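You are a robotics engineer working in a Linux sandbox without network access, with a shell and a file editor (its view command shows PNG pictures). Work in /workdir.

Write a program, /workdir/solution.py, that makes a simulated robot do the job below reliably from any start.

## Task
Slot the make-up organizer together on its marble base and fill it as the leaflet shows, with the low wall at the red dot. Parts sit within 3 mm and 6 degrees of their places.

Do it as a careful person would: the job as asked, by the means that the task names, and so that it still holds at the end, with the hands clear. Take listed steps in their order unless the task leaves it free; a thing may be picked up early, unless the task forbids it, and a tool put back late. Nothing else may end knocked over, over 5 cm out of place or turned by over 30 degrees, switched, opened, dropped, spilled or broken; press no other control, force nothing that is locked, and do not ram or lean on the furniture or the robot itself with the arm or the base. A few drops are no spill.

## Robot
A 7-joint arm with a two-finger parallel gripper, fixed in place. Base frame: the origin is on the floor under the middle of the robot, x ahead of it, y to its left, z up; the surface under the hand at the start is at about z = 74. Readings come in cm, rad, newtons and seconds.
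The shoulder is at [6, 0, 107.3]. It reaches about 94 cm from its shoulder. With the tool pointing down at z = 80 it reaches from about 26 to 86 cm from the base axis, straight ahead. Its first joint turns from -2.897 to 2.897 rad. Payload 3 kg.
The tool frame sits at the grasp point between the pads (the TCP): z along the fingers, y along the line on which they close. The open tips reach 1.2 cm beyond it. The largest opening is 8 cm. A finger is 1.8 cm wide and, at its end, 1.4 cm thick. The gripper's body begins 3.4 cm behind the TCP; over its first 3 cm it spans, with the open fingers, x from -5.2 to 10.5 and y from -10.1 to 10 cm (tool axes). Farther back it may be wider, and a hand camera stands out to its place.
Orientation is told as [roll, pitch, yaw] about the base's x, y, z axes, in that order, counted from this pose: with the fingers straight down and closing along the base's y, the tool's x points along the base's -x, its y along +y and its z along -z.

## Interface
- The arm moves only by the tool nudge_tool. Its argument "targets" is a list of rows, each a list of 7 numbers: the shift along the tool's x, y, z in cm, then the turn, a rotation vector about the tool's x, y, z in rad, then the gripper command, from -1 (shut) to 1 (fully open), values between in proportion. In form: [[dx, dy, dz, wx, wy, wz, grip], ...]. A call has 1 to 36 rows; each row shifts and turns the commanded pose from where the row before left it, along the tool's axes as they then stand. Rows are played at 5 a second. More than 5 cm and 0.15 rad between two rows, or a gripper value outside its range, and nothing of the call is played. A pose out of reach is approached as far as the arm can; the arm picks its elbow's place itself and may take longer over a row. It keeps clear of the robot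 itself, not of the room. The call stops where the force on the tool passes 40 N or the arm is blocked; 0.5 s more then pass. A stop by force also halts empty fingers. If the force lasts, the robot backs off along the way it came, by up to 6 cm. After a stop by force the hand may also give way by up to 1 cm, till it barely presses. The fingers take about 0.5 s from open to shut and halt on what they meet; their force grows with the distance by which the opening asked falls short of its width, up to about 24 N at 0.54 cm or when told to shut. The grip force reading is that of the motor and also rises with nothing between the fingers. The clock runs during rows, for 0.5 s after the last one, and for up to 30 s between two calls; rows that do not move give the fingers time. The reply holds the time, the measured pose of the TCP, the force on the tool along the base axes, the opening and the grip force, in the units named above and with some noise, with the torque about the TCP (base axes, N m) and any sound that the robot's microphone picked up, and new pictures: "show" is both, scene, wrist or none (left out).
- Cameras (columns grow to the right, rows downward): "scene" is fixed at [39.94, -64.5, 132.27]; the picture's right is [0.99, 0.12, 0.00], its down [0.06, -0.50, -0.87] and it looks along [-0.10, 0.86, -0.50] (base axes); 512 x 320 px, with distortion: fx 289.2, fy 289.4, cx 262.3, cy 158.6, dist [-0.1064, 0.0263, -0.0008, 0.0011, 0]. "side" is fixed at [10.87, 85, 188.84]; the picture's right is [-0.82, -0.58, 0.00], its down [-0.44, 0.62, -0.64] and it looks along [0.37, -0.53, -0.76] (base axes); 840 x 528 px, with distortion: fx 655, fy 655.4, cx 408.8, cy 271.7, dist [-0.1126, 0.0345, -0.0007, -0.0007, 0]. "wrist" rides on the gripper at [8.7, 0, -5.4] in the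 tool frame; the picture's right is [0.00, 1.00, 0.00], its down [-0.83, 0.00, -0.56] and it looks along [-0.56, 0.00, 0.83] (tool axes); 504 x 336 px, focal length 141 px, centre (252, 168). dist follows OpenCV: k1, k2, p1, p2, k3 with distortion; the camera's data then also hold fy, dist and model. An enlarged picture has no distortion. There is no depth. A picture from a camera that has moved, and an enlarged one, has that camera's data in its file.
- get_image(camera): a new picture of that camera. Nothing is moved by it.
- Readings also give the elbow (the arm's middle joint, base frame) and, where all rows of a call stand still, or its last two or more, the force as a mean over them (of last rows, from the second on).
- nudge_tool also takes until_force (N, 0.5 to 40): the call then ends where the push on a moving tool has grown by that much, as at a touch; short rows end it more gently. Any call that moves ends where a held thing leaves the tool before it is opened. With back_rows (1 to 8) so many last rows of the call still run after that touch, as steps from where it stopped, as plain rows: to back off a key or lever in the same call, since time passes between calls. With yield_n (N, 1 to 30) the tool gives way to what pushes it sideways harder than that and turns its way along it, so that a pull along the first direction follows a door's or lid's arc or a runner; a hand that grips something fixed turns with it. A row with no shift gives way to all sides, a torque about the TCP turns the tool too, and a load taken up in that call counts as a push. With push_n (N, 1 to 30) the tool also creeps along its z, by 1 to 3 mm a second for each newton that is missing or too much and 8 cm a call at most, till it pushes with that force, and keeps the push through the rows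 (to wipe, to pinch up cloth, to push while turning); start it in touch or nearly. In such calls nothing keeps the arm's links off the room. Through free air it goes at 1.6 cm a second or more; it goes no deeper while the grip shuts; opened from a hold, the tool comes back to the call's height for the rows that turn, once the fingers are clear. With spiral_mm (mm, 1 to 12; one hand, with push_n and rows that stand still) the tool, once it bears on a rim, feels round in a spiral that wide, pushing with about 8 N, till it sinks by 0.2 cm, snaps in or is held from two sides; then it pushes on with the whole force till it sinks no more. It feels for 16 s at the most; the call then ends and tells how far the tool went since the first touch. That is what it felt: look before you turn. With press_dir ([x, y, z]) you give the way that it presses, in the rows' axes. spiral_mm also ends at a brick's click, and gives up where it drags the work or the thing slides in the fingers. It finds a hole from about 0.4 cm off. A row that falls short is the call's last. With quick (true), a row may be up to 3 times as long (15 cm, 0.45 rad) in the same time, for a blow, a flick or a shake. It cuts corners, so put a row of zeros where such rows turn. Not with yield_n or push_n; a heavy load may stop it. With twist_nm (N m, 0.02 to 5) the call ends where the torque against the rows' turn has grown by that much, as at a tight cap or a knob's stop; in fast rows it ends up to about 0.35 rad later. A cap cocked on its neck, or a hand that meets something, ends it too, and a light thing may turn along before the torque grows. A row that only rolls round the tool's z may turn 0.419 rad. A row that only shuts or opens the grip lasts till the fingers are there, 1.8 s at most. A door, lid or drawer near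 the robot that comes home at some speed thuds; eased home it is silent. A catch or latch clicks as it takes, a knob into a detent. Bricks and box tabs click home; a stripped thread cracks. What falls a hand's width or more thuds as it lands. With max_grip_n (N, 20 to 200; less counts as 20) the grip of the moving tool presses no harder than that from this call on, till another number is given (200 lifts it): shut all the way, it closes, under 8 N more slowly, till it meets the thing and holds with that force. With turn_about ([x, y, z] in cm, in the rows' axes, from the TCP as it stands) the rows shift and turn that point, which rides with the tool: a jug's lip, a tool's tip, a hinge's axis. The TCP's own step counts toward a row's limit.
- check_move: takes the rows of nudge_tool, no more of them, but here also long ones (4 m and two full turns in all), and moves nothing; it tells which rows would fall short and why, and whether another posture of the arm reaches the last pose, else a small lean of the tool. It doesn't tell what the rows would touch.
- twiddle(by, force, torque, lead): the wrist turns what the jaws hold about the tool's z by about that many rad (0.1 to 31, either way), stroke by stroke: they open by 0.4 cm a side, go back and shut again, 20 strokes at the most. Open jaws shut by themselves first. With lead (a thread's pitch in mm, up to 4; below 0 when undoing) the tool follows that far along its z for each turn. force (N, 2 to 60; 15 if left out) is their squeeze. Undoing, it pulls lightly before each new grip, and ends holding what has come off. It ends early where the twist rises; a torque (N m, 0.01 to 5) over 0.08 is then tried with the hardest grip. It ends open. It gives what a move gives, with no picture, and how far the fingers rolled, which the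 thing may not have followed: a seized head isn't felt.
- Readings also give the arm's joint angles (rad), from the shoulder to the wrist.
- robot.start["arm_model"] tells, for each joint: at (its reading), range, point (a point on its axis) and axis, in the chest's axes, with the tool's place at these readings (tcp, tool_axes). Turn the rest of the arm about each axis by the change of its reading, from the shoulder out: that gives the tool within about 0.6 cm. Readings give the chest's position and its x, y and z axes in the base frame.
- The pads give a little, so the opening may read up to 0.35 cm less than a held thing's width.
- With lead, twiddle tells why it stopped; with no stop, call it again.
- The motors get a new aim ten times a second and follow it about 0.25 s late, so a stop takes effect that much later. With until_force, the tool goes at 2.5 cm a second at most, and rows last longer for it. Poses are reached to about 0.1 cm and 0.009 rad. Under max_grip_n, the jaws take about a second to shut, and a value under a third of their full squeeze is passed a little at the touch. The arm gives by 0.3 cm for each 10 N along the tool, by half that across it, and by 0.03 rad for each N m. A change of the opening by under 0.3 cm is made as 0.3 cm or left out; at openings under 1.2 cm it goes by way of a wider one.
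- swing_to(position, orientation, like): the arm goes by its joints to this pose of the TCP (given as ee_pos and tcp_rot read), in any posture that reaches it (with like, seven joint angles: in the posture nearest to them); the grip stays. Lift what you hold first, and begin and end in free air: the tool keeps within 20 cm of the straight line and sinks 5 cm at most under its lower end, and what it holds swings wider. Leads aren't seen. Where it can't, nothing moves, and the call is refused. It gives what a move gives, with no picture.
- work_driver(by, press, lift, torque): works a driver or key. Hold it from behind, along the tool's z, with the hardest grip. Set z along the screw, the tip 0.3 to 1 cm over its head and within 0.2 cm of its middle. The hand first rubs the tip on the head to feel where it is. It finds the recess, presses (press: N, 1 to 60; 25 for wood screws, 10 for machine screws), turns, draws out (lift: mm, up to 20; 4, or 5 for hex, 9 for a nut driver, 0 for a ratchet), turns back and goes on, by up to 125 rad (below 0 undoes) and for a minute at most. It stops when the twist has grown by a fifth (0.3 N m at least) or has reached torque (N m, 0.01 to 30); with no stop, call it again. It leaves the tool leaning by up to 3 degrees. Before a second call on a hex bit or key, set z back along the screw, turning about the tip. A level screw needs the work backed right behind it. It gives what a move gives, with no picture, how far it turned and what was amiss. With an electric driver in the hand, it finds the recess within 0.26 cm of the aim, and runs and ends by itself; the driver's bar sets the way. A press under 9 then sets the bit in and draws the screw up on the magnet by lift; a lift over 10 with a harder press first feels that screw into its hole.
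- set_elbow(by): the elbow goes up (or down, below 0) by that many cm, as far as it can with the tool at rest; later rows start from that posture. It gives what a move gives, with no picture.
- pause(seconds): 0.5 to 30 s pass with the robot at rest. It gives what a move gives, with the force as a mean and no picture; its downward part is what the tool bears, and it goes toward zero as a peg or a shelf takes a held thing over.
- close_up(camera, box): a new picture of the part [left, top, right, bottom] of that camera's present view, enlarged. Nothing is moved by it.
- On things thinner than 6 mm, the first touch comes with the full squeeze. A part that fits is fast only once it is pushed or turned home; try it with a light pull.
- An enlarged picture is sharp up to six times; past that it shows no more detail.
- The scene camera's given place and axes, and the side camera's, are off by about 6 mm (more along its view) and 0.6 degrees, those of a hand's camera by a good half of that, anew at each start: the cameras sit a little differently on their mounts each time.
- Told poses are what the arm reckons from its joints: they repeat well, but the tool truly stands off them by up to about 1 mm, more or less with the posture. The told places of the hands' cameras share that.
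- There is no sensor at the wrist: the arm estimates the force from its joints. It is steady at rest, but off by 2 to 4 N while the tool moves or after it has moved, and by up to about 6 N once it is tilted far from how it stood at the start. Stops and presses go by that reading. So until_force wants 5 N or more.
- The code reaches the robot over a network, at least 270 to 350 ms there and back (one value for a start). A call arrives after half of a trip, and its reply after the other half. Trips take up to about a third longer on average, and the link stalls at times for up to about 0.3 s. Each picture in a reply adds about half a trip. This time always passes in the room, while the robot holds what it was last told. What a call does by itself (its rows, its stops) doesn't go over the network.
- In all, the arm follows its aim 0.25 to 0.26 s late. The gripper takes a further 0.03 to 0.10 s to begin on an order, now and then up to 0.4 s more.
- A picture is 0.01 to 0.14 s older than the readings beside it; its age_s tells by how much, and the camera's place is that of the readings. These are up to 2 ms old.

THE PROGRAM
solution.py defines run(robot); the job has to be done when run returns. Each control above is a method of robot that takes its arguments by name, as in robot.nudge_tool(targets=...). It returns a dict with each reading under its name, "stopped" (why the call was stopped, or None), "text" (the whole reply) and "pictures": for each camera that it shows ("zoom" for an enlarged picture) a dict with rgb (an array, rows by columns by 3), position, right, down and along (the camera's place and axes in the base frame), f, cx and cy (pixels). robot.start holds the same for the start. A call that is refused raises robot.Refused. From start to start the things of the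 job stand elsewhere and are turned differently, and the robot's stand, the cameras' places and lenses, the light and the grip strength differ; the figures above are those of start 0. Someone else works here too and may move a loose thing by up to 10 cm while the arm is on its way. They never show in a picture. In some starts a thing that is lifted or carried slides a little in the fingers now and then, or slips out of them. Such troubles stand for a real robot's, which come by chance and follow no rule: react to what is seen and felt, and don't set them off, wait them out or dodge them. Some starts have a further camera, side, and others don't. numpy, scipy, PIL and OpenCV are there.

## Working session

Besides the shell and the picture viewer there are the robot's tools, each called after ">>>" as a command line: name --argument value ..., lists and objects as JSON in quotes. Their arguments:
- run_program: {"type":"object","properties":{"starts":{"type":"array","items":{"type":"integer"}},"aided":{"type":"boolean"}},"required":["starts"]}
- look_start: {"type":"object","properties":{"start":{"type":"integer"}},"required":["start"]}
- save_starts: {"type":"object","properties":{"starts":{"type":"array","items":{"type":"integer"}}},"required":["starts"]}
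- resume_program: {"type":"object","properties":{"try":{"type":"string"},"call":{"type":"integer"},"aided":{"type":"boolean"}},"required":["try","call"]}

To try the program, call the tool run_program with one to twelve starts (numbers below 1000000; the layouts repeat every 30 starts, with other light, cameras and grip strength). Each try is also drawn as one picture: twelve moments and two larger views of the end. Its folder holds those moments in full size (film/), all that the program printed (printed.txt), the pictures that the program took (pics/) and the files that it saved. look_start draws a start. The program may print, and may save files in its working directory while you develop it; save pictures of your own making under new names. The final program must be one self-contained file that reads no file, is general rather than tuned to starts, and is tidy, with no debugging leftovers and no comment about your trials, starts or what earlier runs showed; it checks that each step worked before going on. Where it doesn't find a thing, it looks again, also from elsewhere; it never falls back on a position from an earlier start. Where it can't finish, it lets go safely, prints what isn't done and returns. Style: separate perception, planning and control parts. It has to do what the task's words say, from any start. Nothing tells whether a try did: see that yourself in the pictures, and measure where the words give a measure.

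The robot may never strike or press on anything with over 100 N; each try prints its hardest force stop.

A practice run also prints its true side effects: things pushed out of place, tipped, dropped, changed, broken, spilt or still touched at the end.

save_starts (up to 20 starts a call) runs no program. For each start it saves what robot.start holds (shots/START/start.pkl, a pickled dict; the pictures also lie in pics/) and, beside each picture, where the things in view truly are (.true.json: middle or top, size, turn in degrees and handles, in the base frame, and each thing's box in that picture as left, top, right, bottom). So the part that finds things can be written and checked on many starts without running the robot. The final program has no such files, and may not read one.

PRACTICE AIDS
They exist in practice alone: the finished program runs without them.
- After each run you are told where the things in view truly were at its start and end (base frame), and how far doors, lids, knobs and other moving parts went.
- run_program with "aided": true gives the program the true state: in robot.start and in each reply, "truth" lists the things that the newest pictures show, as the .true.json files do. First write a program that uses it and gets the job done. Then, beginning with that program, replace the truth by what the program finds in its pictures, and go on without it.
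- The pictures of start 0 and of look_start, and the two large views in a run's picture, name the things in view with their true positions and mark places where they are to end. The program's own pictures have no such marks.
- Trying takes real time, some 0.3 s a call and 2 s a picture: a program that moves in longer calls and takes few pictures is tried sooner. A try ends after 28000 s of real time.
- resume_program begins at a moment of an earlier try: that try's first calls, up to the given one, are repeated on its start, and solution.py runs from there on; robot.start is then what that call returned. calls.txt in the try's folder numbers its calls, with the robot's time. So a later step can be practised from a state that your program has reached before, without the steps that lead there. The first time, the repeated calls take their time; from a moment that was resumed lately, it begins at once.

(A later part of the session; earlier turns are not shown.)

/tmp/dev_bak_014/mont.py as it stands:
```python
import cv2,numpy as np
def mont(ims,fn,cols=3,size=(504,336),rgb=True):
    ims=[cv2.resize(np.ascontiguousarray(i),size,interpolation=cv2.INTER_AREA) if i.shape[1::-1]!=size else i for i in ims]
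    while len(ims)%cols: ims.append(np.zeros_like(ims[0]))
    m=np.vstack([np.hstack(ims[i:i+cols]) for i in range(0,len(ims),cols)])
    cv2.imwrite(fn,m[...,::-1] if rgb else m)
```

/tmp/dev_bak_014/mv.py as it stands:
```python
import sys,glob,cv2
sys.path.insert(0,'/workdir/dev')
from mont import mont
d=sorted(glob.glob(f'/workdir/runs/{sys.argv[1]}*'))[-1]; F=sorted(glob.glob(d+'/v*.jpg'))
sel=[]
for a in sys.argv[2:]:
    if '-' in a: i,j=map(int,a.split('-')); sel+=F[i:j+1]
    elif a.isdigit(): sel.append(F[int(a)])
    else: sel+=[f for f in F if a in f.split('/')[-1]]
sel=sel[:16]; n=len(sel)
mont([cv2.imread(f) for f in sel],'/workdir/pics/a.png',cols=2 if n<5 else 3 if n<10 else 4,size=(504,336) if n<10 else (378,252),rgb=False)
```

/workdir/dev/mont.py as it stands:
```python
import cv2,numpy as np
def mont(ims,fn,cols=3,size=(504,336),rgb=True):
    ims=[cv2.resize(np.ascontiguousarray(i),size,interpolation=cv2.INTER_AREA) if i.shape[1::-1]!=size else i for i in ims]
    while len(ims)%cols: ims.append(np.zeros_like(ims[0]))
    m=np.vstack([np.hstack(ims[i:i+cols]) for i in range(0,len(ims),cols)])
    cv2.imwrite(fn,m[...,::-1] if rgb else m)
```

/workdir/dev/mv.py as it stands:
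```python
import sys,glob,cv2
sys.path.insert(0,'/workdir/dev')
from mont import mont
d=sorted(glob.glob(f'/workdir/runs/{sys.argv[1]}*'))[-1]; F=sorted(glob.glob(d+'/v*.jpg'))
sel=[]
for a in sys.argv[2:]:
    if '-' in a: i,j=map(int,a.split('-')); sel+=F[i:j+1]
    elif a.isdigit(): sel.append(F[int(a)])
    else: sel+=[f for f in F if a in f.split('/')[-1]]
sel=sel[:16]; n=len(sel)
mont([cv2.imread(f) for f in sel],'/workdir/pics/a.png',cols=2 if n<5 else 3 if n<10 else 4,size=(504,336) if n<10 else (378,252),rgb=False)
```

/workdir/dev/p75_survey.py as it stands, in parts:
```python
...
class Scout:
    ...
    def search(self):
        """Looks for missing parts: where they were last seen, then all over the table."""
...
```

View /workdir/pics/a.png

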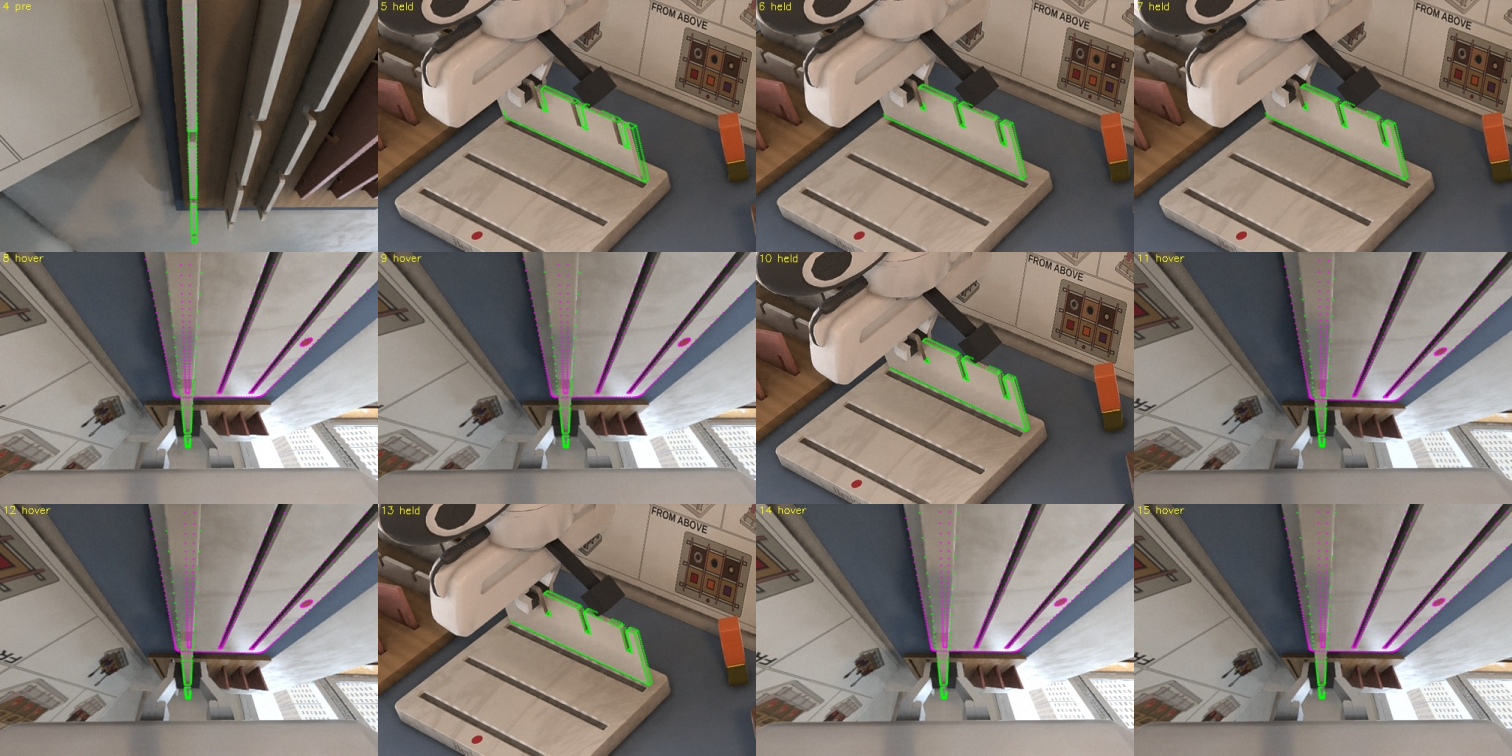

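```bash
cd /workdir; for s in 122 129 131 132 137 139 142 127; do echo "=== $s"; grep -v '^.\{0,5\}    down\|refused\|assembly\|host' runs/016_start$s/log.txt | grep -B4 -A1 TROUBLE | grep -v "a part has been moved\|yellow brush \[\|review teal\|== bottle to seat  from \[ 58.206\|== yellow brush to seat  from \[ 43.3" | cut -c1-210 | head -48; done
```

```text
=== 122
 802   lost pale holder [ 56.594 -28.162  76.586]
 802   review purple lipstick c0.91 e0.85 [-0.     0.061 -0.034  0.005 -0.004  0.014]
 802   review red lipstick c0.83 e0.80 [ 0.063  0.055 -0.056  0.012 -0.011  0.002]
 802   review orange lipstick c0.84 e0.74 [-0.019 -0.03   0.049  0.005  0.002 -0.02 ]
 802 TROUBLE the pale holder could not be gripped
 810   review pale holder c0.91 e0.84 [ 0.03   0.024 -0.013  0.005 -0.003  0.003]
--
 821   pre c0.99 e0.84 [ 0.018 -0.029 -0.06   0.006 -0.003 -0.007]
 824   grip 4.76 30.6 [-0.4  1.1  0. ]
 825 stopped stopped in row 5: the held thing left the tool; the commanded pose is now the measured one [-1.3 -0.2  0.1]
 825   lost pale holder [ 50.502 -27.367  79.143]
 825 TROUBLE the pale holder slipped out of the fingers
 832   review pale holder c0.89 e0.84 [-0.004  0.016  0.002 -0.003  0.008  0.001]
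--
 968   pre c0.98 e0.89 [ 0.04  -0.023 -0.056 -0.007 -0.003 -0.005]
 974   grip 1.96 30.0 [-1.4  1.5  1. ]
 979   swing the held thing left the tool; the commanded pose is now the measured one [-0.58  -0.057  0.069  0.085 -0.03  -0.027 -2.069]
 979   lost red lipstick [60.526 -9.02  89.79 ]
 979 TROUBLE the red lipstick slipped out of the fingers
 987   review purple lipstick c0.91 e0.78 [-0.022 -0.044 -0.034  0.007  0.019  0.003]
--
1083   pre c0.89 e0.88 [-0.032 -0.018  0.095 -0.014 -0.017  0.   ]
1087   grip 1.96 30.0 [ 0.3 -1.6 -0.3]
1089   swing the held thing left the tool; the commanded pose is now the measured one [-0.108  0.129  0.076 -0.031  0.083  0.083 -0.126]
1089   lost purple lipstick [48.68  -7.406 85.273]
1089 TROUBLE the purple lipstick slipped out of the fingers
1093   swing None [-0.217 -0.001  0.22  -0.004 -0.012  0.008  0.015]
=== 129
 975   pre c1.00 e0.86 [ 0.018  0.042  0.04  -0.002 -0.    -0.005]
 978   grip 0.0 30.3 [-0.2 -2.4  0.6]
 990   review pale holder c0.52 e0.09 [-0.045 -0.05  -0.126 -1.998 -2.421  0.001]
 990   lost pale holder [ 91.622 -13.704  76.581]
 990 TROUBLE the pale holder could not be gripped
1003   found pale holder [ 94.738 -13.347  76.58 ] tilt 0 c0.95 e0.80
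=== 131
1009   grip 2.56 36.6 [ 0.  -0.9 -0.2]
1019   review yellow brush c0.93 e0.65 [ 0.011 -0.01   0.09   0.006  0.003  0.002]
1019   review orange lipstick c0.86 e0.82 [-0.001  0.046 -0.006  0.004  0.002  0.024]
1019   review red lipstick c0.73 e0.39 [-0.097  0.066  0.108  0.004  0.043  0.005]
1019 TROUBLE the red lipstick could not be gripped
1020 == red lipstick to seat  from [ 52.329 -27.599  78.481] to [60.919 11.445 82.6  ] pad [0.  0.  2.9] tilts 3 0 cost 0.0 0.0
--
1028   grip 2.54 35.5 [ 3.9  1.  -1.4]
1037   review yellow brush c0.96 e0.67 [ 0.    -0.013 -0.034 -0.001 -0.002 -0.   ]
1037   review orange lipstick c0.85 e0.84 [-0.026 -0.026 -0.002 -0.001 -0.002  0.001]
1037   review red lipstick c0.83 e0.50 [-0.041 -0.139 -0.133  0.003 -0.013  0.082]
1037 TROUBLE the red lipstick could not be gripped
1037 == red lipstick to seat  from [ 52.377 -27.757  78.307] to [60.919 11.445 82.6  ] pad [0.  0.  2.9] tilts 2 0 cost 0.0 0.0
1042   pre c0.85 e0.20 [ 0.042 -0.002  0.009  0.002  0.004  0.003]
1049   review yellow brush c0.92 e0.66 [ 0.006  0.003  0.064 -0.     0.004 -0.001]
1049   review orange lipstick c0.84 e0.83 [ 0.002  0.004  0.03   0.003 -0.    -0.002]
1049   review red lipstick c0.85 e0.54 [-0.071 -0.2    0.08  -0.031  0.007  0.101]
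1049 TROUBLE the red lipstick isn't as it was
1049 == red lipstick to seat  from [ 52.306 -27.958  78.387] to [60.919 11.445 82.6  ] pad [0.  0.  2.9] tilts 2 0 cost 0.0 0.0
--
1061   swing None [-0.58  -0.01   0.583  0.    -0.012  0.007  0.008]
1065   review yellow brush c0.93 e0.64 [-0.007  0.006 -0.012  0.002 -0.003  0.001]
1065   review orange lipstick c0.86 e0.82 [-0.001  0.011 -0.038 -0.001  0.001  0.005]
1065   review red lipstick c0.85 e0.58 [-0.054  0.158  0.079  0.008 -0.013  0.108]
1065 TROUBLE the red lipstick could not be gripped
1065 == red lipstick to seat  from [ 52.43  -27.864  78.449] to [60.919 11.445 82.6  ] pad [0.  0.  2.9] tilts 1 0 cost 0.0 0.0
=== 132
 575   short -0.01 drop 0.0
 579   done c1.00 e0.98 [-0.021 -0.059  0.008 -0.002  0.001 -0.005]
 579 == dark holder to seat  from [47.622 16.36  78.13 ] to [66.331 11.521 80.217] pad [0.039 0.    3.197] tilts 8 7 cost 0.1 0.4
 583   lost dark holder [47.622 16.36  78.13 ]
 591   review pink wall c0.95 e0.80 [ 0.122  0.028 -0.012 -0.015  0.006 -0.001]
=== 137
 640   pre c0.99 e0.93 [ 0.067 -0.004 -0.07   0.001  0.001 -0.002]
 643   grip 0.0 15.6 [1.  2.3 0.8]
 654   review dark holder c0.60 e0.07 [ 0.145  0.064  0.007 -1.723 -2.593  0.05 ]
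 654   lost dark holder [89.485 -8.392 77.528]
 654 TROUBLE the dark holder could not be gripped
 662   review yellow brush c0.95 e0.72 [-0.004 -0.017 -0.04  -0.005  0.001 -0.001]
--
1143   pre c0.67 e0.14 [-0.095 -0.053 -0.019  0.002 -0.002 -0.001]
1151   review yellow brush c0.96 e0.78 [-0.443 -0.102  0.039  0.007 -0.003 -0.003]
1151   lost teal brush [ 77.062 -12.057  82.692]
1151 TROUBLE the teal brush isn't as it was
1158   review yellow brush c0.90 e0.78 [-0.015 -0.005  0.047 -0.001  0.004  0.   ]
=== 139
 870   grip 1.98 23.8 [-0.8  0.3  5.2]
 874   no route [ 79.92 -26.49  83.84]
 878   no route [ 78.01 -25.9   87.82]
 881   no route [ 76.12 -25.2   91.84]
 883 TROUBLE the arm found no way
 891   held firm 16.6 [ 0.03  -0.025  0.007 -0.004] slid 16.8 [ 0.08  -0.025 -0.028 -0.012]
--
1000 == purple lipstick to seat  from [43.268 -1.284 74.87 ] to [60.869  5.538 82.599] pad [-0.838  0.     2.783] tilts 37 53 cost 1.6 2.8
1006   pre c0.87 e0.96 [-0.07  -0.066  0.074 -0.003 -0.002 -0.003]
1008   grip 1.95 24.0 [0.6 1.2 1.8]
1019   held firm 11.9 [ 0.053 -0.002 -0.093 -0.002] slid 12.6 [ 0.084 -0.012 -0.056 -0.076]
1021 TROUBLE the purple lipstick has shifted too far in the fingers
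1029   held firm 16.0 [ 0.005  0.033 -0.031  0.002] slid 16.4 [ 0.012  0.035 -0.04   0.01 ]
=== 142
 652   pre c0.94 e0.88 [ 0.024  0.005 -0.048 -0.001  0.011 -0.005]
 655   grip 0.0 25.0 [-0.8 -0.6  1.8]
 665   review dark holder c0.56 e0.06 [ 0.067  0.255  0.006 -2.6   -1.756  0.027]
 665   lost dark holder [ 89.077 -28.134  77.608]
 665 TROUBLE the dark holder could not be gripped
 674   found dark holder [ 92.799 -28.065  77.604] tilt 0 c0.95 e0.85
--
 871   short -0.03 drop 0.6
 874   done c0.87 e0.84 [ 0.04   0.001  0.023  0.003 -0.     0.   ]
 894   swing None [-0.164 -0.007  0.166  0.004 -0.006 -0.005  0.005]
--
--
--
=== 127
 974   pre c0.97 e0.92 [-0.01  -0.056 -0.059  0.003  0.005 -0.01 ]
 978   grip 1.96 38.9 [2.7 2.2 1.1]
 982   swing the held thing left the tool; the commanded pose is now the measured one [-0.221  0.139  0.011 -0.219 -0.008  0.076  1.14 ]
 982   lost purple lipstick [66.519 -6.627 90.26 ]
 982 TROUBLE the purple lipstick slipped out of the fingers
 986   swing None [-0.156 -0.002  0.155  0.003  0.008 -0.001 -0.005]
--
1164 == yellow brush to seat  from [ 77.142 -15.973  82.7  ] to [66.341  5.497 87.498] pad [ 0.212  0.    -0.788] tilts 45 45 cost 1.3 1.2
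1169   pre c0.84 e0.85 [-0.035 -0.077  0.199 -0.006 -0.001  0.   ]
1175   grip 1.1 39.1 [0.7 0.8 0.7]
1185   held firm 40.8 [ 0.098 -0.068  0.236 -0.002] slid 41.4 [-0.003 -0.067  0.317 -0.001]
1187 TROUBLE the yellow brush has shifted too far in the fingers
1199 stopped stopped in row 2: the force on the tool changed by as much as was asked; the commanded pose now lies on the row's line, as far along as the tool got [-0.2  0.8  2. ]
--
```

```bash
cd /workdir; python3 - <<'E'
import glob,re,numpy as np
for kind in ('tall wall','medium wall','low wall','pink wall'):
    v=[]
    for f in sorted(glob.glob('runs/01[56]_*/log.txt')):
        cur=None
        for l in open(f):
            if '==' in l: cur=l
            m=re.search(r'done c\S+ e(\S+) \[(.*)\]',l)
            if m and cur and kind+' to seat' in cur and '133' not in f: v.append([float(m[1])]+list(map(float,m[2].split())))
    v=np.array(v); print(kind,len(v)); print(' mean',v.mean(0).round(3),'\n sd',v.std(0).round(3),'\n max',np.abs(v).max(0).round(3), 'min e', v[:,0].min())
E
```

```text
tall wall 23
 mean [ 0.836  0.003 -0.011 -0.004  0.     0.002 -0.   ] 
 sd [0.074 0.038 0.016 0.034 0.002 0.006 0.002] 
 max [0.93  0.09  0.058 0.079 0.005 0.014 0.005] min e 0.63
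medium wall 23
 mean [ 0.866  0.022 -0.012 -0.003  0.001  0.001 -0.001] 
 sd [0.067 0.035 0.019 0.036 0.003 0.004 0.003] 
 max [0.96  0.105 0.046 0.085 0.008 0.009 0.005] min e 0.65
low wall 23
 mean [ 0.87   0.019 -0.003  0.028 -0.001 -0.    -0.001] 
 sd [0.034 0.028 0.028 0.03  0.004 0.004 0.003] 
 max [0.92  0.068 0.057 0.085 0.008 0.007 0.005] min e 0.79
pink wall 92
 mean [ 0.95   0.009  0.     0.028  0.001  0.    -0.001] 
 sd [0.034 0.014 0.057 0.037 0.003 0.002 0.003] 
 max [0.99  0.042 0.138 0.126 0.008 0.006 0.012] min e 0.76
```

```bash
cd /workdir; grep -v '^.\{0,5\}    down\|refused' runs/016_start137/log.txt | sed -n '/^1134\|^113[0-9] ==/,$p' | cut -c1-210 | head -40; for s in 129 137 142 122 131 132 136 139 140 143; do echo "== $s"; grep -A3 'aside rough' runs/016_start$s/log.txt | grep -v 'refused\|swing' | cut -c1-200; done; grep "red lipstick" runs/016_start131/log.txt | head -5
```

```text
1134   done c1.00 e0.87 [-0.049  0.017  0.101 -0.006  0.002 -0.001]
1136 == teal brush to seat  from [ 77.062 -12.057  82.692] to [66.283 26.4   87.378] pad [ 0.212  0.    -0.788] tilts 45 45 cost 1.3 1.3
1143   pre c0.67 e0.14 [-0.095 -0.053 -0.019  0.002 -0.002 -0.001]
1151   review yellow brush c0.96 e0.78 [-0.443 -0.102  0.039  0.007 -0.003 -0.003]
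1151   review teal brush c0.48 e0.24 [ 0.223  0.137 -0.001 -0.001 -0.008  0.001]
1151   lost teal brush [ 77.062 -12.057  82.692]
1151 TROUBLE the teal brush isn't as it was
1158   review yellow brush c0.90 e0.78 [-0.015 -0.005  0.047 -0.001  0.004  0.   ]
1158   rejected teal brush [ 76.202 -12.119  82.641] 0.95 0.81 gap -2.52
1158   found teal brush [ 76.202 -12.119  82.641] tilt 4 c0.95 e0.81
1160 == teal brush to seat  from [ 76.202 -12.119  82.641] to [66.283 26.4   87.378] pad [ 0.212  0.    -0.788] tilts 45 45 cost 1.3 1.3
1164   pre c0.87 e0.92 [ 0.053 -0.065  0.273 -0.005 -0.006  0.001]
1170   grip 1.12 22.4 [ 0.2  3.1 -1.6]
1184   held firm 36.9 [0.064 0.102 0.202 0.002] slid 37.7 [-0.084  0.121  0.354  0.004]
1186   assembly 0.57 [ 0.019 -0.089  0.194 -0.004  0.003 -0.005]
1187   host c0.90 e0.65 [ 0.019 -0.084  0.161 -0.004  0.003  0.002]
1208   short 0.06 drop 0.0
1213   done c0.89 e0.87 [0.059 0.167 0.147 0.005 0.004 0.001]
1215 == yellow brush to seat  from [76.597 -6.208 82.612] to [66.291 15.4   87.402] pad [ 0.212  0.    -0.788] tilts 45 45 cost 1.3 1.3
1220   pre c0.62 e0.91 [ 0.079 -0.067  0.286 -0.003 -0.002  0.001]
1227   grip 1.09 23.2 [-2.3  5.3  0.1]
1237   held firm 36.8 [ 0.122 -0.031  0.274  0.007] slid 41.5 [-0.117 -0.034  0.487  0.009]
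1241   held firm 41.0 [-0.049 -0.005  0.074 -0.   ] slid 42.6 [-0.209  0.002  0.188  0.002]
1243   assembly 0.61 [-0.081  0.017  0.149  0.001  0.008 -0.004]
1244   host c0.93 e0.82 [-0.001 -0.043  0.117  0.002  0.009  0.007]
1260 stopped stopped in row 2: the force on the tool changed by as much as was asked; the commanded pose now lies on the row's line, as far along as the tool got [ 1.2  3.5 -0.5]
1262   short -0.30 drop 0.0
1267   done c0.89 e0.75 [ 0.097 -0.16   0.158 -0.001 -0.013  0.001]
1275   review bottle c0.78 e0.76 [ 0.084 -0.043  0.011  0.002  0.002  0.009]
1275   review red lipstick c0.90 e0.83 [-0.03   0.039 -0.03   0.011  0.007 -0.014]
1275   review orange lipstick c0.97 e0.84 [-0.154  0.032  0.013 -0.003  0.01  -0.017]
1275   review purple lipstick c0.93 e0.78 [-0.084 -0.036 -0.014 -0.002  0.003 -0.008]
1276   review teal brush c0.99 e0.69 [ 0.055  0.009  0.    -0.009  0.008  0.003]
1276   review yellow brush c0.96 e0.68 [ 0.025 -0.211 -0.012 -0.006  0.005 -0.002]
== 129
 968 == pale holder aside rough from [ 91.604 -13.746  76.541] to [ 37.166 -41.631  76.512] pad [1.683 0.    2.238] tilts 36 37 cost 3.2 1.6
 975   pre c1.00 e0.86 [ 0.018  0.042  0.04  -0.002 -0.    -0.005]
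 978   grip 0.0 30.3 [-0.2 -2.4  0.6]
 990   review pale holder c0.52 e0.09 [-0.045 -0.05  -0.126 -1.998 -2.421  0.001]
--
1005 == pale holder aside rough from [ 94.738 -13.347  76.58 ] to [ 37.166 -41.631  76.512] pad [1.738 0.    2.183] tilts 53 52 cost 6.1 2.5
1010   pre c0.96 e0.84 [ 0.097  0.009  0.006 -0.001  0.003  0.005]
1013   grip 4.72 39.1 [ 0.5 -1.5  1. ]
== 137
 634 == dark holder aside rough from [89.417 -8.389 77.598] to [ 40.262 -36.793  77.505] pad [1.578 0.    3.59 ] tilts 15 15 cost 3.4 0.8
 640   pre c0.99 e0.93 [ 0.067 -0.004 -0.07   0.001  0.001 -0.002]
 643   grip 0.0 15.6 [1.  2.3 0.8]
 654   review dark holder c0.60 e0.07 [ 0.145  0.064  0.007 -1.723 -2.593  0.05 ]
--
 671 == dark holder aside rough from [92.128 -7.803 77.548] to [ 40.262 -36.793  77.505] pad [-0.183  0.     3.538] tilts 37 38 cost 7.9 1.6
 677   pre c0.90 e0.87 [ 0.046  0.086  0.017 -0.005  0.005 -0.008]
 682   grip 6.09 23.1 [ 0.2  3.5 -0.4]
 683   no route [92.07 -7.66 83.59]
== 142
 645 == dark holder aside rough from [ 89.053 -28.139  77.656] to [ 42.4   -36.632  77.585] pad [-1.615  0.     3.577] tilts 23 22 cost 5.4 0.9
 652   pre c0.94 e0.88 [ 0.024  0.005 -0.048 -0.001  0.011 -0.005]
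 655   grip 0.0 25.0 [-0.8 -0.6  1.8]
 665   review dark holder c0.56 e0.06 [ 0.067  0.255  0.006 -2.6   -1.756  0.027]
== 122
== 131
 966 == red lipstick aside rough from [ 88.088 -25.247  77.752] to [ 52.465 -27.685  78.374] pad [-0.15  0.    2.86] tilts 30 30 cost 4.0 1.2
 971   pre c0.89 e0.86 [-0.049  0.052 -0.072  0.011  0.     0.036]
 975   grip 2.52 35.6 [ 1.2  0.4 -2.3]
 986   held firm 10.8 [ 0.018 -0.133  0.111 -0.003] slid 11.7 [-0.085 -0.153  0.161 -0.014]
== 132
== 136
== 139
== 140
== 143
 930 == pale holder aside rough from [92.662 -6.742 76.588] to [34.308 41.384 76.579] pad [-1.712  0.     2.212] tilts 45 45 cost 5.3 2.2
 936   pre c0.95 e0.84 [ 0.048  0.024  0.051 -0.006  0.001  0.012]
 939   grip 4.76 36.6 [-0.3  0.2  2.1]
 941   no route [91.47 -7.93 81.42]
 230   found red lipstick [ 88.088 -25.247  77.752] tilt 1 c0.73 e0.74
 966 == red lipstick aside rough from [ 88.088 -25.247  77.752] to [ 52.465 -27.685  78.374] pad [-0.15  0.    2.86] tilts 30 30 cost 4.0 1.2
1001 == red lipstick to seat  from [ 52.433 -27.627  78.378] to [60.919 11.445 82.6  ] pad [0.  0.  2.9] tilts 0 0 cost 0.0 0.0
1019   review red lipstick c0.73 e0.39 [-0.097  0.066  0.108  0.004  0.043  0.005]
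1019 TROUBLE the red lipstick could not be gripped
```

```bash
cd /workdir; grep -n "" runs/016_start129/calls.txt | awk -F'[ :]+' '{print}' | grep -E " 97[0-9]\.| 101[0-3]\." | cut -c1-260 | head -20; cat dev/t21.py; cat dev/lib.py | head -80; cat dev/devtools.py
```

```text
589:589 970.3 s pause
590:590 971.3 s nudge_tool
591:591 972.6 s pause
592:592 973.6 s nudge_tool
593:593 974.8 s nudge_tool
594:594 978.4 s nudge_tool
595:595 979.8 s pause
611:611 1012.1 s swing_to
612:612 1013.4 s pause
613:613 1013.7 s close_up
from lib import *
for n in map(int,sys.argv[1:]):
    st=pickle.load(open(f'../shots/{n}/start.pkl','rb')); sc=layout_scene(n); sc.furnish(sc.base); sc.fixtures.pop('wall'); sc.fixtures['leaflet']=leaflet_shape().boxes.at(sc.base@pose([18.6,-1+(n%5-2)*1.3,-2.6]))
    sc.parts=[p for p in sc.parts if p.boxes.gap(sc.fixtures['leaflet'])>-.5 or print('overlap',p.kind.name) or 1]
    pl=Planner(Arm(st),sc); t0=time.time(); out=[]; LOG=lambda *a:None
    import lib; lib.LOG=lambda *a:None
    for s in steps():
        for k in range(6):
            t1=time.time(); m=pl.next_move(s)
            if m is None: out.append('FAIL:'+s.kind.name+str([p.pose[:2,3].round().tolist() for p in sc.loose() if p.kind is s.kind])); p=[p for p in sc.loose() if p.kind is s.kind][0]; p.pose=sc.seat(s); p.step=s; break
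            p=m.part; c=m.grasp.cost+m.take.cost+m.leave.cost
            if not m.step or m.take.goal.actual is not None or c>12: out.append('%s%s%s(%.0f,%.0fs)'%('' if m.step else '>',p.kind.name[:4],'~' if m.take.goal.actual is not None else '',c,time.time()-t1))
            p.pose=m.leave.goal.pose; p.step=m.step; p.handy=tilt_of(p.pose)<.1
            if m.step: break
        else: out.append('LOOP'+s.kind.name)
    print(n,'%.0fs'%(time.time()-t0),*out,flush=True)
import pickle,sys,glob,os,time
sys.path.insert(0,'/workdir/dev')
for _f in sorted(glob.glob('/workdir/dev/p[0-9][0-9]_*.py')): exec(compile(open(_f).read(),_f,'exec'))
from mont import mont
def toolpose(p,e): return pose(p,Rotation.from_euler('xyz',e).as_matrix()@TOOL_DOWN)
NOMINAL=pose([8.7,0,-5.32],np.array([[0,1,0],[-.8290,0,-.5592],[-.5592,0,.8290]]).T)
def dataset(path):
    D=pickle.load(open(path,'rb')); P=D['pics']
    cam=Camera('wrist',dict(P[1],f=141.4,cx=252,cy=168),toolpose(P[1]['ee'],P[1]['rot']))
    V={}
    for p in P:
        v=View(p,cam,(finger_boxes(p['opening'])+HAND_BODY).at(toolpose(p['ee'],p['rot']))); v.raw=p; V.setdefault(p['tag'],[]).append(v)
    return cam,V,D
def draw(view,items,cover=None,col=(0,255,0)):
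    im=view.rgb.copy()
    for shape,T in items:
        P,_=visible_edges(shape,T,view,cover if cover is not None else Boxes())
        for u in view.project(P)[0]: cv2.circle(im,tuple(int(round(v*16)) for v in u),8,col,-1,cv2.LINE_AA,4)
    return im
SETS=sorted(glob.glob('/workdir/runs/00[89]_start*/data.pkl'))
def truth_shape(t,cache={}):
    n=t['name']
    if n not in cache:
        cache[n]=(white_wall_shape(t['size'][2]) if 'white' in n else pink_wall_shape() if 'pink' in n else
          holder_shape(5.4,'pale',rectangle(1.06,1.06)) if 'pale' in n else holder_shape(7.4,'dark',circle(.66,count=16)) if 'dark' in n else
          bottle_shape() if 'bottle' in n else lipstick_shape(n.split()[1]))
    return cache[n]
def truth_pose(t): return pose(t['centre'],turn(Z*math.radians(t['yaw'])))
import json
def site_fixtures(scene,o):
    o=np.array([o[0]-63.6,o[1]-21,0])
    S=lambda a,b: Boxes.spanning(np.add(a,o),np.add(b,o))
    a=math.atan2(15.7,26.2)
    scene.fixtures.update(mat=S([48.9,-18,74],[80.1,60,74.8]),rack=S([50.55,36.3,74.8],[78.8,57.7,75.9]),stand=S([75.45,-14,74.8],[78.75,-4,77.8]),
      leaflet=Boxes(np.array([89.85+.3,22.2,87.1])+o,turn(Y*a),[.4,21.3,15.4]),wall=S([103.5,-150,74],[110,150,200]))
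STEPS=None
def steps():
    global STEPS
    if STEPS is None: STEPS=leaflet_steps()
    return STEPS
def kind_of(n):
    K={s.kind.name:s.kind for s in steps()}; w=n.split()
    return K[f'{w[0]} wall' if 'white' in n else 'pink wall' if 'pink' in n else f'{w[0]} holder' if 'holder' in n else 'bottle' if 'bottle' in n else f'{w[1]} lipstick' if 'lipstick' in n else n]
def layout_truth(n):
    th={}
    for f in glob.glob(f'/workdir/shots/{n%30}/pics/*.true.json'):
        d=json.load(open(f))
        for t in (d if isinstance(d,list) else d['things']): th[(t['name'],tuple(t['centre']))]=t
    return list(th.values())
def layout_scene(n,rng=np.random.default_rng(0)):
    T=layout_truth(n); low=[t for t in T if 'low' in t['name']][0]['centre']; o=[low[0]-5.3,low[1]-26]
    sc=Scene(74); sc.base=pose([*o,76.6]); site_fixtures(sc,o)
    for t in T:
        P=truth_pose(t)
        if t['tilt']>45: P=P@pose(rotation=turn(Y*math.pi/2) if rng.random()<.5 else turn(X*math.pi/2))
        sc.parts.append(Part(kind_of(t['name']),P))
    sc.parts+=[Part(kind_of('teal brush'),pose([o[0]+13.55,o[1]-33,82.65])),Part(kind_of('yellow brush'),pose([o[0]+13.55,o[1]-27,82.65]))]
    return sc
def LOG(*a): print(*a,flush=True)
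np.set_printoptions(precision=2,suppress=True,linewidth=200)
def setup(si):
    cal=pickle.load(open('/workdir/dev/cal.pkl','rb'))
    s=SETS[si]; cam,V,D=dataset(s); cam.error,B=cal[s]; n=int(s.split('start')[1].split('/')[0])
    P=apply(B,np.random.default_rng(0).uniform([-7,-10,0],[7,10,0],(300,3)))
    cam.cast=np.median(np.concatenate([tints(sample(v.rgb,v.project(P)[0][None])[0]) for v in V['base']]),0)*[1,1,0]
    return cam,V,D,B,n
def undump(path):
    D=pickle.load(open(path,'rb')); out=[]
    for d in D['views']:
        cam=Camera.__new__(Camera); cam.told_mount,cam.error,cam.cast=d['mount'],d['error'],d['cast']
        v=View.__new__(View); v.rgb=cv2.imdecode(d['rgb'],1); v.camera=cam; v.f=d['f']; v.centre=d['centre']; v.told=d['told']; v.robot=Boxes(**d['robot']); v.likeness=None; v._tensors={}; out.append(v)
    D['views']=out
    if 'cover' in D: D['cover']=Boxes(**D['cover'])
    return D
import pickle as _pk, time as _time
np.set_printoptions(precision=3,suppress=True,linewidth=200)
_T0=_time.time(); _N=[0]
def LOG(*a):
    with open('log.txt','a') as f: print('%4.0f'%(_time.time()-_T0),*a,file=f)
def SHOW(name,views,items,cover=None):
    for v in views:
        im=v.rgb.copy()
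        for (shape,T),col in zip(items,itertools.cycle([(0,255,0),(255,0,255),(0,255,255)])):
            P,_=visible_edges(shape,T,v,v.robot+(cover if cover is not None else Boxes()))
            for u in v.project(P)[0]: cv2.circle(im,tuple(int(round(c*16)) for c in u),8,col,-1,cv2.LINE_AA,4)
        cv2.putText(im,'%d %s'%(_N[0],name),(3,12),0,.45,(255,255,0),1)
        cv2.imwrite('v%03d_%s.jpg'%(_N[0],name.replace(' ','_')),im[...,::-1]); _N[0]+=1
def DUMP(name,**k):
    k['views']=[dict(rgb=cv2.imencode('.png',v.rgb)[1],f=v.f,centre=v.centre,told=v.told,error=v.camera.error,cast=v.camera.cast,mount=v.camera.told_mount,robot=vars(v.robot)) for v in k['views']]
    _pk.dump(k,open('d%03d_%s.pkl'%(_N[0],name),'wb'))
```

```bash
cd /workdir; python3 - <<'E'
import sys,cv2,glob,json,re
sys.path.insert(0,'dev')
from mont import mont
out=[]
for s,ts in ((129,(975,1010)),(137,(640,677)),(142,(652,)),(143,(936,))):
    L=[l for l in open(f'runs/016_start{s}/log.txt') if '  pre c' in l]
    F=sorted(glob.glob(f'runs/016_start{s}/v*_pre.jpg'))
    for t in ts:
        i=[k for k,l in enumerate(L) if int(l[:5])==t][0]; out.append(cv2.imread(F[i]))
mont(out,'pics/a.png',cols=3,size=(504,336),rgb=False)
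E
ls runs/016_start129/pics | sed -n 200,206p; cat dev/p50_arm.py | sed -n 1,45p
```

```text
526_zoom.png
527_zoom.json
527_zoom.png
541_zoom.json
541_zoom.png
542_zoom.json
542_zoom.png
# ======================================================================================
# Planning: the arm's kinematics
# ======================================================================================

def _about(axis, angles):
    """Rotation matrices about the y (1) or z (2) axis, for an array of angles."""
    angles = np.asarray(angles, float)
    i, j = (axis + 1) % 3, (axis + 2) % 3
    R = np.zeros(angles.shape + (3, 3))
    R[..., axis, axis] = 1
    R[..., i, i] = R[..., j, j] = np.cos(angles)
    R[..., j, i] = np.sin(angles)
    R[..., i, j] = -R[..., j, i]
    return R


class Arm:
    """Closed-form kinematics of the seven joints, and balls that cover the links."""

    UPPER = np.array([8.25, 0, 31.6])
    FORE = np.array([-8.25, 0, 38.4])
    WRIST = np.array([-8.8, 0, 0])
    HAND = np.array([0, 0, 20.7])
    # Balls as x, y, z, radius: in the frames after the fourth, fifth and sixth joint.
    BALLS = (
        np.array([[0, -4, 0, 7], [0, 4, 0, 7], [-8.25, 0, 6, 6.5], [-8.25, 0, 12, 6.2]]),
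        np.array([[0, 0, -22, 6], [0, 4, -17, 5.2], [0, 8, -12, 3.8], [0, 9, -7, 3.8],
                  [0, 8.5, 0, 5.2], [0, 4, 0, 5.6]]),
        np.array([[0, 0, 0, 4.9], [-4.4, 0, 0, 4.9], [-8.8, 0, 1, 5], [-8.8, 0, -4, 5],
                  [-8.8, 0, 5.5, 4.8]]),
    )

    def __init__(self, start):
        model = start["arm_model"]
        self.shoulder = np.array(start["chest position"]) + model["point"][0]
        self.low, self.high = np.array(model["range"]).T

    def _frames(self, q):
        q = np.asarray(q, float)
        R3 = _about(2, q[..., 0]) @ _about(1, q[..., 1]) @ _about(2, q[..., 2])
        R4 = R3 @ _about(1, q[..., 3])
        R5 = R4 @ _about(2, q[..., 4])
        R6 = R5 @ _about(1, q[..., 5])
        elbow = self.shoulder + R3 @ self.UPPER
        wrist = elbow + R4 @ self.FORE
```

View /workdir/pics/a.png

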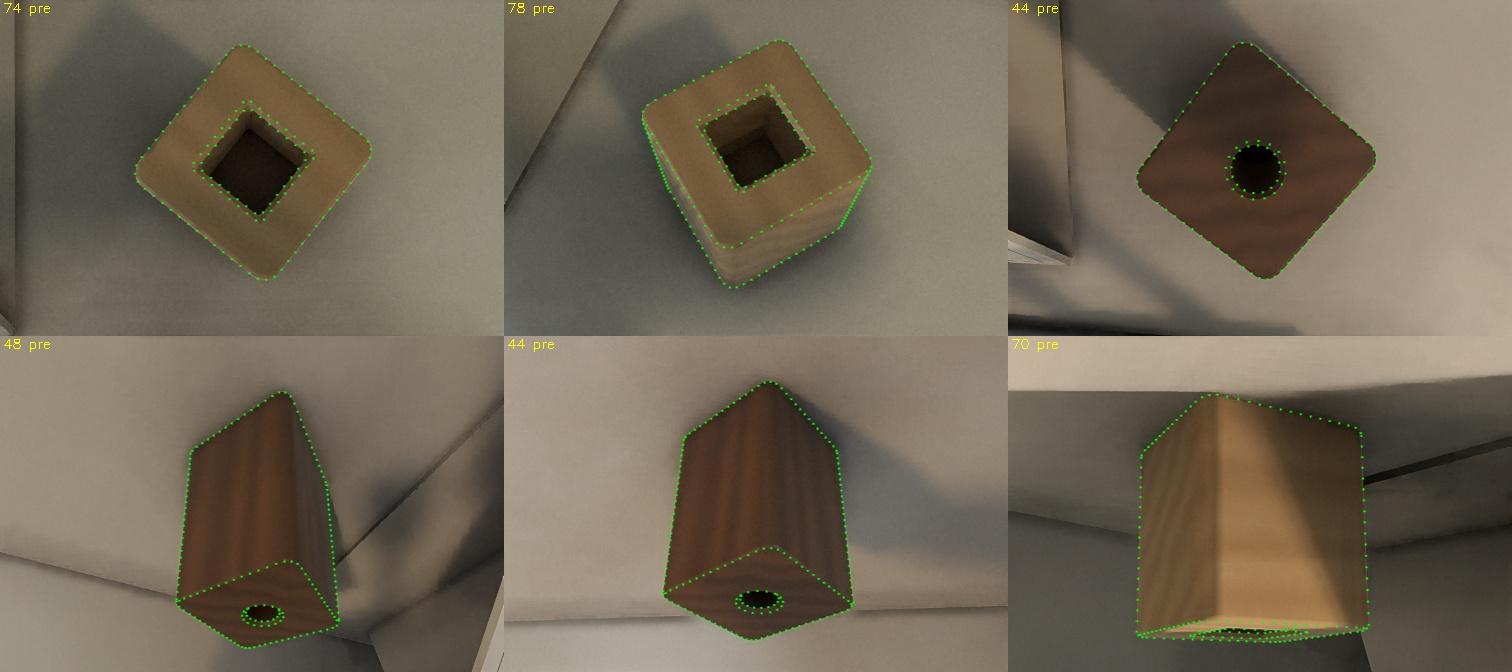

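```bash
cd /workdir; grep -H "slipped\|left the tool" runs/01[0-6]_*/log.txt | cut -c1-170; echo; grep -c . runs/01[0-6]_*/log.txt | wc -l; cat dev/p10_geometry.py; sed -n 185,300p dev/p20_shapes.py
```

```text
runs/012_start8/log.txt: 499 stopped stopped in row 8: the held thing left the tool; the commanded pose is now the measured one [-0.6  0.3  0.6]
runs/012_start8/log.txt: 595 stopped stopped in row 3: the held thing left the tool; the commanded pose is now the measured one [-1.7  0.7  2.8]
runs/013_start38/log.txt: 614   swing the held thing left the tool; the commanded pose is now the measured one [-0.436  0.098 -0.01  -0.236 -0.001  0.397  3.058]
runs/013_start38/log.txt: 614 TROUBLE the pale holder slipped out of the fingers
runs/015_start30/log.txt:1050   swing the held thing left the tool; the commanded pose is now the measured one [-0.31  -0.034 -0.066  0.054  0.035 -0.031  1.754]
runs/015_start30/log.txt:1050 TROUBLE the pale holder slipped out of the fingers
runs/015_start34/log.txt: 865   swing the held thing left the tool; the commanded pose is now the measured one [ 0.011 -0.005 -0.015  0.001  0.023  0.001 -0.016]
runs/015_start34/log.txt: 865 TROUBLE the dark holder slipped out of the fingers
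runs/015_start40/log.txt: 468   swing the held thing left the tool; the commanded pose is now the measured one [-0.033 -0.015  0.037  0.006 -0.019 -0.019  0.013]
runs/015_start40/log.txt: 468 TROUBLE the pink wall slipped out of the fingers
runs/016_start122/log.txt: 825 stopped stopped in row 5: the held thing left the tool; the commanded pose is now the measured one [-1.3 -0.2  0.1]
runs/016_start122/log.txt: 825 TROUBLE the pale holder slipped out of the fingers
runs/016_start122/log.txt: 979   swing the held thing left the tool; the commanded pose is now the measured one [-0.58  -0.057  0.069  0.085 -0.03  -0.027 -2.069]
runs/016_start122/log.txt: 979 TROUBLE the red lipstick slipped out of the fingers
runs/016_start122/log.txt:1089   swing the held thing left the tool; the commanded pose is now the measured one [-0.108  0.129  0.076 -0.031  0.083  0.083 -0.126]
runs/016_start122/log.txt:1089 TROUBLE the purple lipstick slipped out of the fingers
runs/016_start127/log.txt: 982   swing the held thing left the tool; the commanded pose is now the measured one [-0.221  0.139  0.011 -0.219 -0.008  0.076  1.14 ]
runs/016_start127/log.txt: 982 TROUBLE the purple lipstick slipped out of the fingers

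32
# ======================================================================================
# Geometry helpers (poses are 4x4 matrices; lengths in cm, angles in rad)
# ======================================================================================

X, Y, Z = np.eye(3)
TOOL_DOWN = np.diag([-1.0, 1.0, -1.0])


def turn(vector):
    return cv2.Rodrigues(np.asarray(vector, float))[0]


def turn_vector(matrix):
    return Rotation.from_matrix(matrix).as_rotvec()


def pose(position=(0, 0, 0), rotation=np.eye(3)):
    result = np.eye(4)
    result[:3, :3], result[:3, 3] = rotation, position
    return result


def inverse(T):
    return pose(-T[:3, :3].T @ T[:3, 3], T[:3, :3].T)


def apply(T, points):
    return np.asarray(points, float) @ T[:3, :3].T + T[:3, 3]


def shifted(T, offset):
    return pose(T[:3, 3] + offset, T[:3, :3])


def twisted(T, twist):
    """The pose shifted and turned about its own origin, along the outer axes."""
    return pose(T[:3, 3] + twist[:3], turn(twist[3:]) @ T[:3, :3])


def twist_between(A, B):
    return np.r_[B[:3, 3] - A[:3, 3], turn_vector(B[:3, :3] @ A[:3, :3].T)]


def gap_between(A, B):
    twist = twist_between(A, B)
    return np.linalg.norm(twist[:3]), np.linalg.norm(twist[3:])


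def unit(vectors):
    vectors = np.asarray(vectors, float)
    return vectors / np.maximum(np.linalg.norm(vectors, axis=-1, keepdims=True), 1e-9)


def box_corners(low, high):
    return np.array(list(itertools.product(*zip(low, high))), float)


def times(matrices, vectors):
    return (matrices @ np.asarray(vectors)[..., None])[..., 0]


def poses_between(A, B, step, angle=0.1):
    """Evenly spaced poses on the straight way from A to B, without A."""
    twist = twist_between(A, B)
    count = max(1, math.ceil(max(np.divide(gap_between(A, B), (step, angle))) - 1e-6))
    return [twisted(A, twist * k / count) for k in range(1, count + 1)]


def tilt_of(T):
    """How far a pose's z axis is from upright."""
    return math.acos(np.clip(T[2, 2], -1, 1))
    angles = np.linspace(0, math.pi / 2, 4)
    return np.concatenate([
        corner + radius * np.c_[np.cos(angles + k * math.pi / 2), np.sin(angles + k * math.pi / 2)]
        for k, corner in enumerate(rectangle(a - radius, b - radius))])


PITCH = 5.5  # from groove to groove and from slot to slot
GROOVE_DEPTH = 0.8
BASE_HEIGHT = 1.8
MAT_HEIGHT = 0.8
WALL = 0.5
LIPSTICK_HOLE = 3.0
BRUSH_HOLE = 4.0
SLOPE = 1.4 / PITCH  # of the pink walls' tops
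UPRIGHT = pose(rotation=turn(X * math.pi / 2))  # stands an outline up in the x-z plane


def base_shape():
    """The origin is in the middle of the top; the red dot lies towards -x."""
    shape = Shape([16, 22, BASE_HEIGHT], 0.5)
    shape.prism(rounded(8, 11, 1.0), -BASE_HEIGHT, 0, 0.05)
    shape.keep(shape.edges[:, 0, 2] > -0.1)
    shape.sharp[:] = False
    for x in (-PITCH, 0, PITCH):
        shape.mark(rectangle(0.3, 9.77, x), -0.12)
    shape.mark(circle(0.49, -6.95, count=12), 0)
    shape.fill(Boxes.spanning([-8, -11, -BASE_HEIGHT], [8, 11, 0]))
    return shape


# What is fixed to the table, from the middle of the base's top as it is first found.
FURNITURE = {
    "mat": ((-14.7, -39, -2.6), (16.5, 38.9, -1.8)),
    "rack": ((-13.05, 15.3, -1.8), (15.2, 36.7, -0.7)),
    "stand": ((11.85, -35, -1.8), (15.15, -25, 1.2)),
    "table": ((-40.6, -65, -7), (39.9, 66, -2.6)),
    "room wall": ((39.9, -170, -7), (50, 170, 120)),
}
RACK_SLOTS = [np.array([-11.5 + 4.2 * k, 26, -1.5]) for k in range(7)]


def furniture_shape():
    shape = Shape([0, 0, 0], 1.0)
    for name in ("mat", "rack", "stand"):
        low, high = np.array(FURNITURE[name])
        shape.mark(rectangle(*(high - low)[:2] / 2, *(high + low)[:2] / 2), high[2])
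    return shape


def leaflet_shape():
    """A sheet that leans back towards +x on a foot; the origin is under its lower edge."""
    shape = Shape([15, 42, 26], 0.8)
    sheet = pose(Z * 0.5, turn(-Y * math.radians(60)))
    for lines in (rectangle(14.85, 21, 14.85), rectangle(14.05, 20.2, 14.85)):
        shape.mark(lines, 0, sheet)
    for a, b in (([9.5, -20], [9.5, 20]), ([18.3, -20], [18.3, 20]), ([1, 0], [26, 0])):
        shape.edge(*apply(sheet, [a + [0], b + [0]]), sheet[:3, 2], sheet[:3, 2])
    shape.fill(Boxes.spanning([0, -21, -0.8], [29.7, 21, 0]).at(sheet))
    shape.fill(Boxes.spanning([0, -21, 0], [15, 21, 0.5]))
    return shape


def white_wall_shape(height):
    shape = Shape([19.4, WALL, height], 0.25)
    top, floor = height / 2, height / 2 - (height - GROOVE_DEPTH) / 2
    slots = np.array([1.5, 0.5, -0.5, -1.5]) * PITCH
    outline = [(-9.7, -top), (9.7, -top), (9.7, top)]
    for x in slots:
        outline += [(x + 0.5, top), (x + 0.3, top - 0.3), (x + 0.3, floor),
                    (x - 0.3, floor), (x - 0.3, top - 0.3), (x - 0.5, top)]
    shape.prism(np.array(outline + [(-9.7, top)]), -WALL / 2, WALL / 2, 0.04, UPRIGHT)
    shape.block(-shape.size / 2, shape.size / 2, "white", grain=1.0)
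    shape.core = Boxes.spanning([-9.6, -0.2, 0.1 - top], [9.6, 0.2, floor - 0.1])
    for left, right in zip(np.r_[slots, -10], np.r_[10, slots]):
        shape.core += Boxes.spanning([left + 0.4, -0.2, floor - 0.1], [right - 0.4, 0.2, top - 0.2])
    return shape


def pink_wall_shape():
    """The tall end lies towards +x."""
    shape = Shape([14, WALL, 6.2], 0.25)
    outline = [(-7, -3.1)]
    for x in (-PITCH, 0, PITCH):
        roof = -3.1 + (4.4 + x * SLOPE) / 2
        outline += [(x - 0.3, -3.1), (x - 0.3, roof), (x + 0.3, roof), (x + 0.3, -3.1)]
    outline += [(7, -3.1), (7, 1.3 + 7 * SLOPE), (-7, 1.3 - 7 * SLOPE)]
    shape.prism(np.array(outline), -WALL / 2, WALL / 2, 0.04, UPRIGHT)
    ridge = pose([0, 0, 1.3], turn(-Y * math.atan(SLOPE)))
    shape.block([-7.2, -WALL / 2, -2.0], [6.8, WALL / 2, 0], "pink", ridge)
    shape.block([-7, -WALL / 2, -3.1], [0, WALL / 2, -1.6], "pink")
    shape.block([0, -WALL / 2, -3.1], [7, WALL / 2, 0.2], "pink")
    return shape


def holder_shape(height, wood, hole):
    shape = Shape([4.8, 4.8, height])
    shape.prism(rounded(2.4, 2.4, 0.46), -height / 2, height / 2, 0.15)
    shape.funnel(hole, height / 2, 0.14)

    def colour(point):
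        in_hole = point[2] > height / 2 - 0.01 and np.abs(point[:2]).max() < hole.max() - 0.14
        return "hole" if in_hole else wood

    shape.block(-shape.size / 2, shape.size / 2, colour)
    return shape


def bottle_shape():
    shape = Shape([4.8, 4.8, 11.2])
    shape.prism(rounded(2.4, 2.4, 0.47), -5.6, 2.8, 0.4)
    shape.prism(circle(1.18), 2.8, 5.43)
    shape.mark(circle(1.01), 5.6)
    for k in range(4):
        shape.mark(rectangle(1.8, 1.5, 0, 0.5), 2.4,
                   pose(rotation=turn(Z * k * math.pi / 2)) @ UPRIGHT)
```

```bash
cd /workdir; grep -v '^.\{0,5\}    down' runs/015_start40/log.txt | sed -n '/^ 45[0-9] ==/,$p' | cut -c1-200 | head -24; ls runs/015_start40 | tail -32 | tr '\n' ' '; python3 dev/mv.py 015_start40 search
```

```text
 457 == pink wall to seat  from [57.071 31.937 78.161] to [68.633 -2.252 79.605] pad [2.2  0.   1.06] tilts 0 0 cost 0.5 0.0
 462   pre c1.00 e0.88 [ 0.019  0.031  0.001  0.    -0.002  0.   ]
 465   grip 0.45 32.9 [-0.6  2.1 -0.2]
 468   swing the held thing left the tool; the commanded pose is now the measured one [-0.033 -0.015  0.037  0.006 -0.019 -0.019  0.013]
 468   lost pink wall [57.03  32.005 89.411]
 468 TROUBLE the pink wall slipped out of the fingers
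 472   swing None [-0.282  0.003  0.281 -0.001  0.008  0.001 -0.003]
 476   review pink wall c1.00 e0.68 [ 0.035  0.058 -0.003  0.005 -0.001  0.001]
 476   review pink wall c1.00 e0.68 [ 0.037  0.054  0.011 -0.006 -0.012  0.   ]
 476   review pink wall c1.00 e0.66 [ 0.012  0.055  0.042  0.007 -0.01   0.005]
 476   review medium wall c1.00 e0.58 [ 0.112  0.036  0.028 -0.015 -0.009 -0.003]
 476   review low wall c0.99 e0.52 [ 0.028  0.072 -0.031 -0.003  0.001 -0.   ]
 481   rejected pink wall [61.312 32.024 78.146] 1.00 0.69 gap -0.81
 481   rejected pink wall [61.302 32.015 78.132] 0.99 0.80 gap -0.81
 481   rejected pink wall [65.498 32.003 78.163] 1.00 0.72 gap -0.81
 481   rejected pink wall [69.706 32.012 78.171] 0.98 0.75 gap -0.76
 481   found pink wall [57.004 27.354 78.617] tilt 5 c0.78 e0.64
 481 == pink wall to seat  from [57.004 27.354 78.617] to [68.633 -2.252 79.605] pad [2.2  0.   1.06] tilts 5 0 cost 0.4 0.0
 486   pre c1.00 e0.80 [-0.006  0.01   0.002 -0.    -0.013  0.003]
 490   grip 0.45 33.0 [ 3.6  0.2 -1.1]
 504   held firm 1.00 0.73 20.8 [ 0.037 -0.017 -0.122 -0.015] slid 1.00 0.76 22.3 [ 0.07  -0.026 -0.169 -0.029]
 507   assembly 0.59 [-0.075 -0.059  0.045  0.    -0.007 -0.   ]
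 523   short -0.05 drop 0.0
 527   done c1.00 e0.94 [ 0.008 -0.086  0.019  0.006 -0.     0.   ]
v036_hover.jpg v037_hover.jpg v038_done.jpg v039_pre.jpg v040_held.jpg v041_hover.jpg v042_hover.jpg v043_done.jpg v044_pre.jpg v045_held.jpg v046_hover.jpg v047_hover.jpg v048_held.jpg v049_hover.jpg v050_hover.jpg v051_held.jpg v052_hover.jpg v053_hover.jpg v054_held.jpg v055_hover.jpg v056_hover.jpg v057_done.jpg v058_pre.jpg v059_pre.jpg v060_held.jpg v061_hover.jpg v062_hover.jpg v063_done.jpg v064_pre.jpg v065_held.jpg v066_hover.jpg v067_hover.jpg 
```

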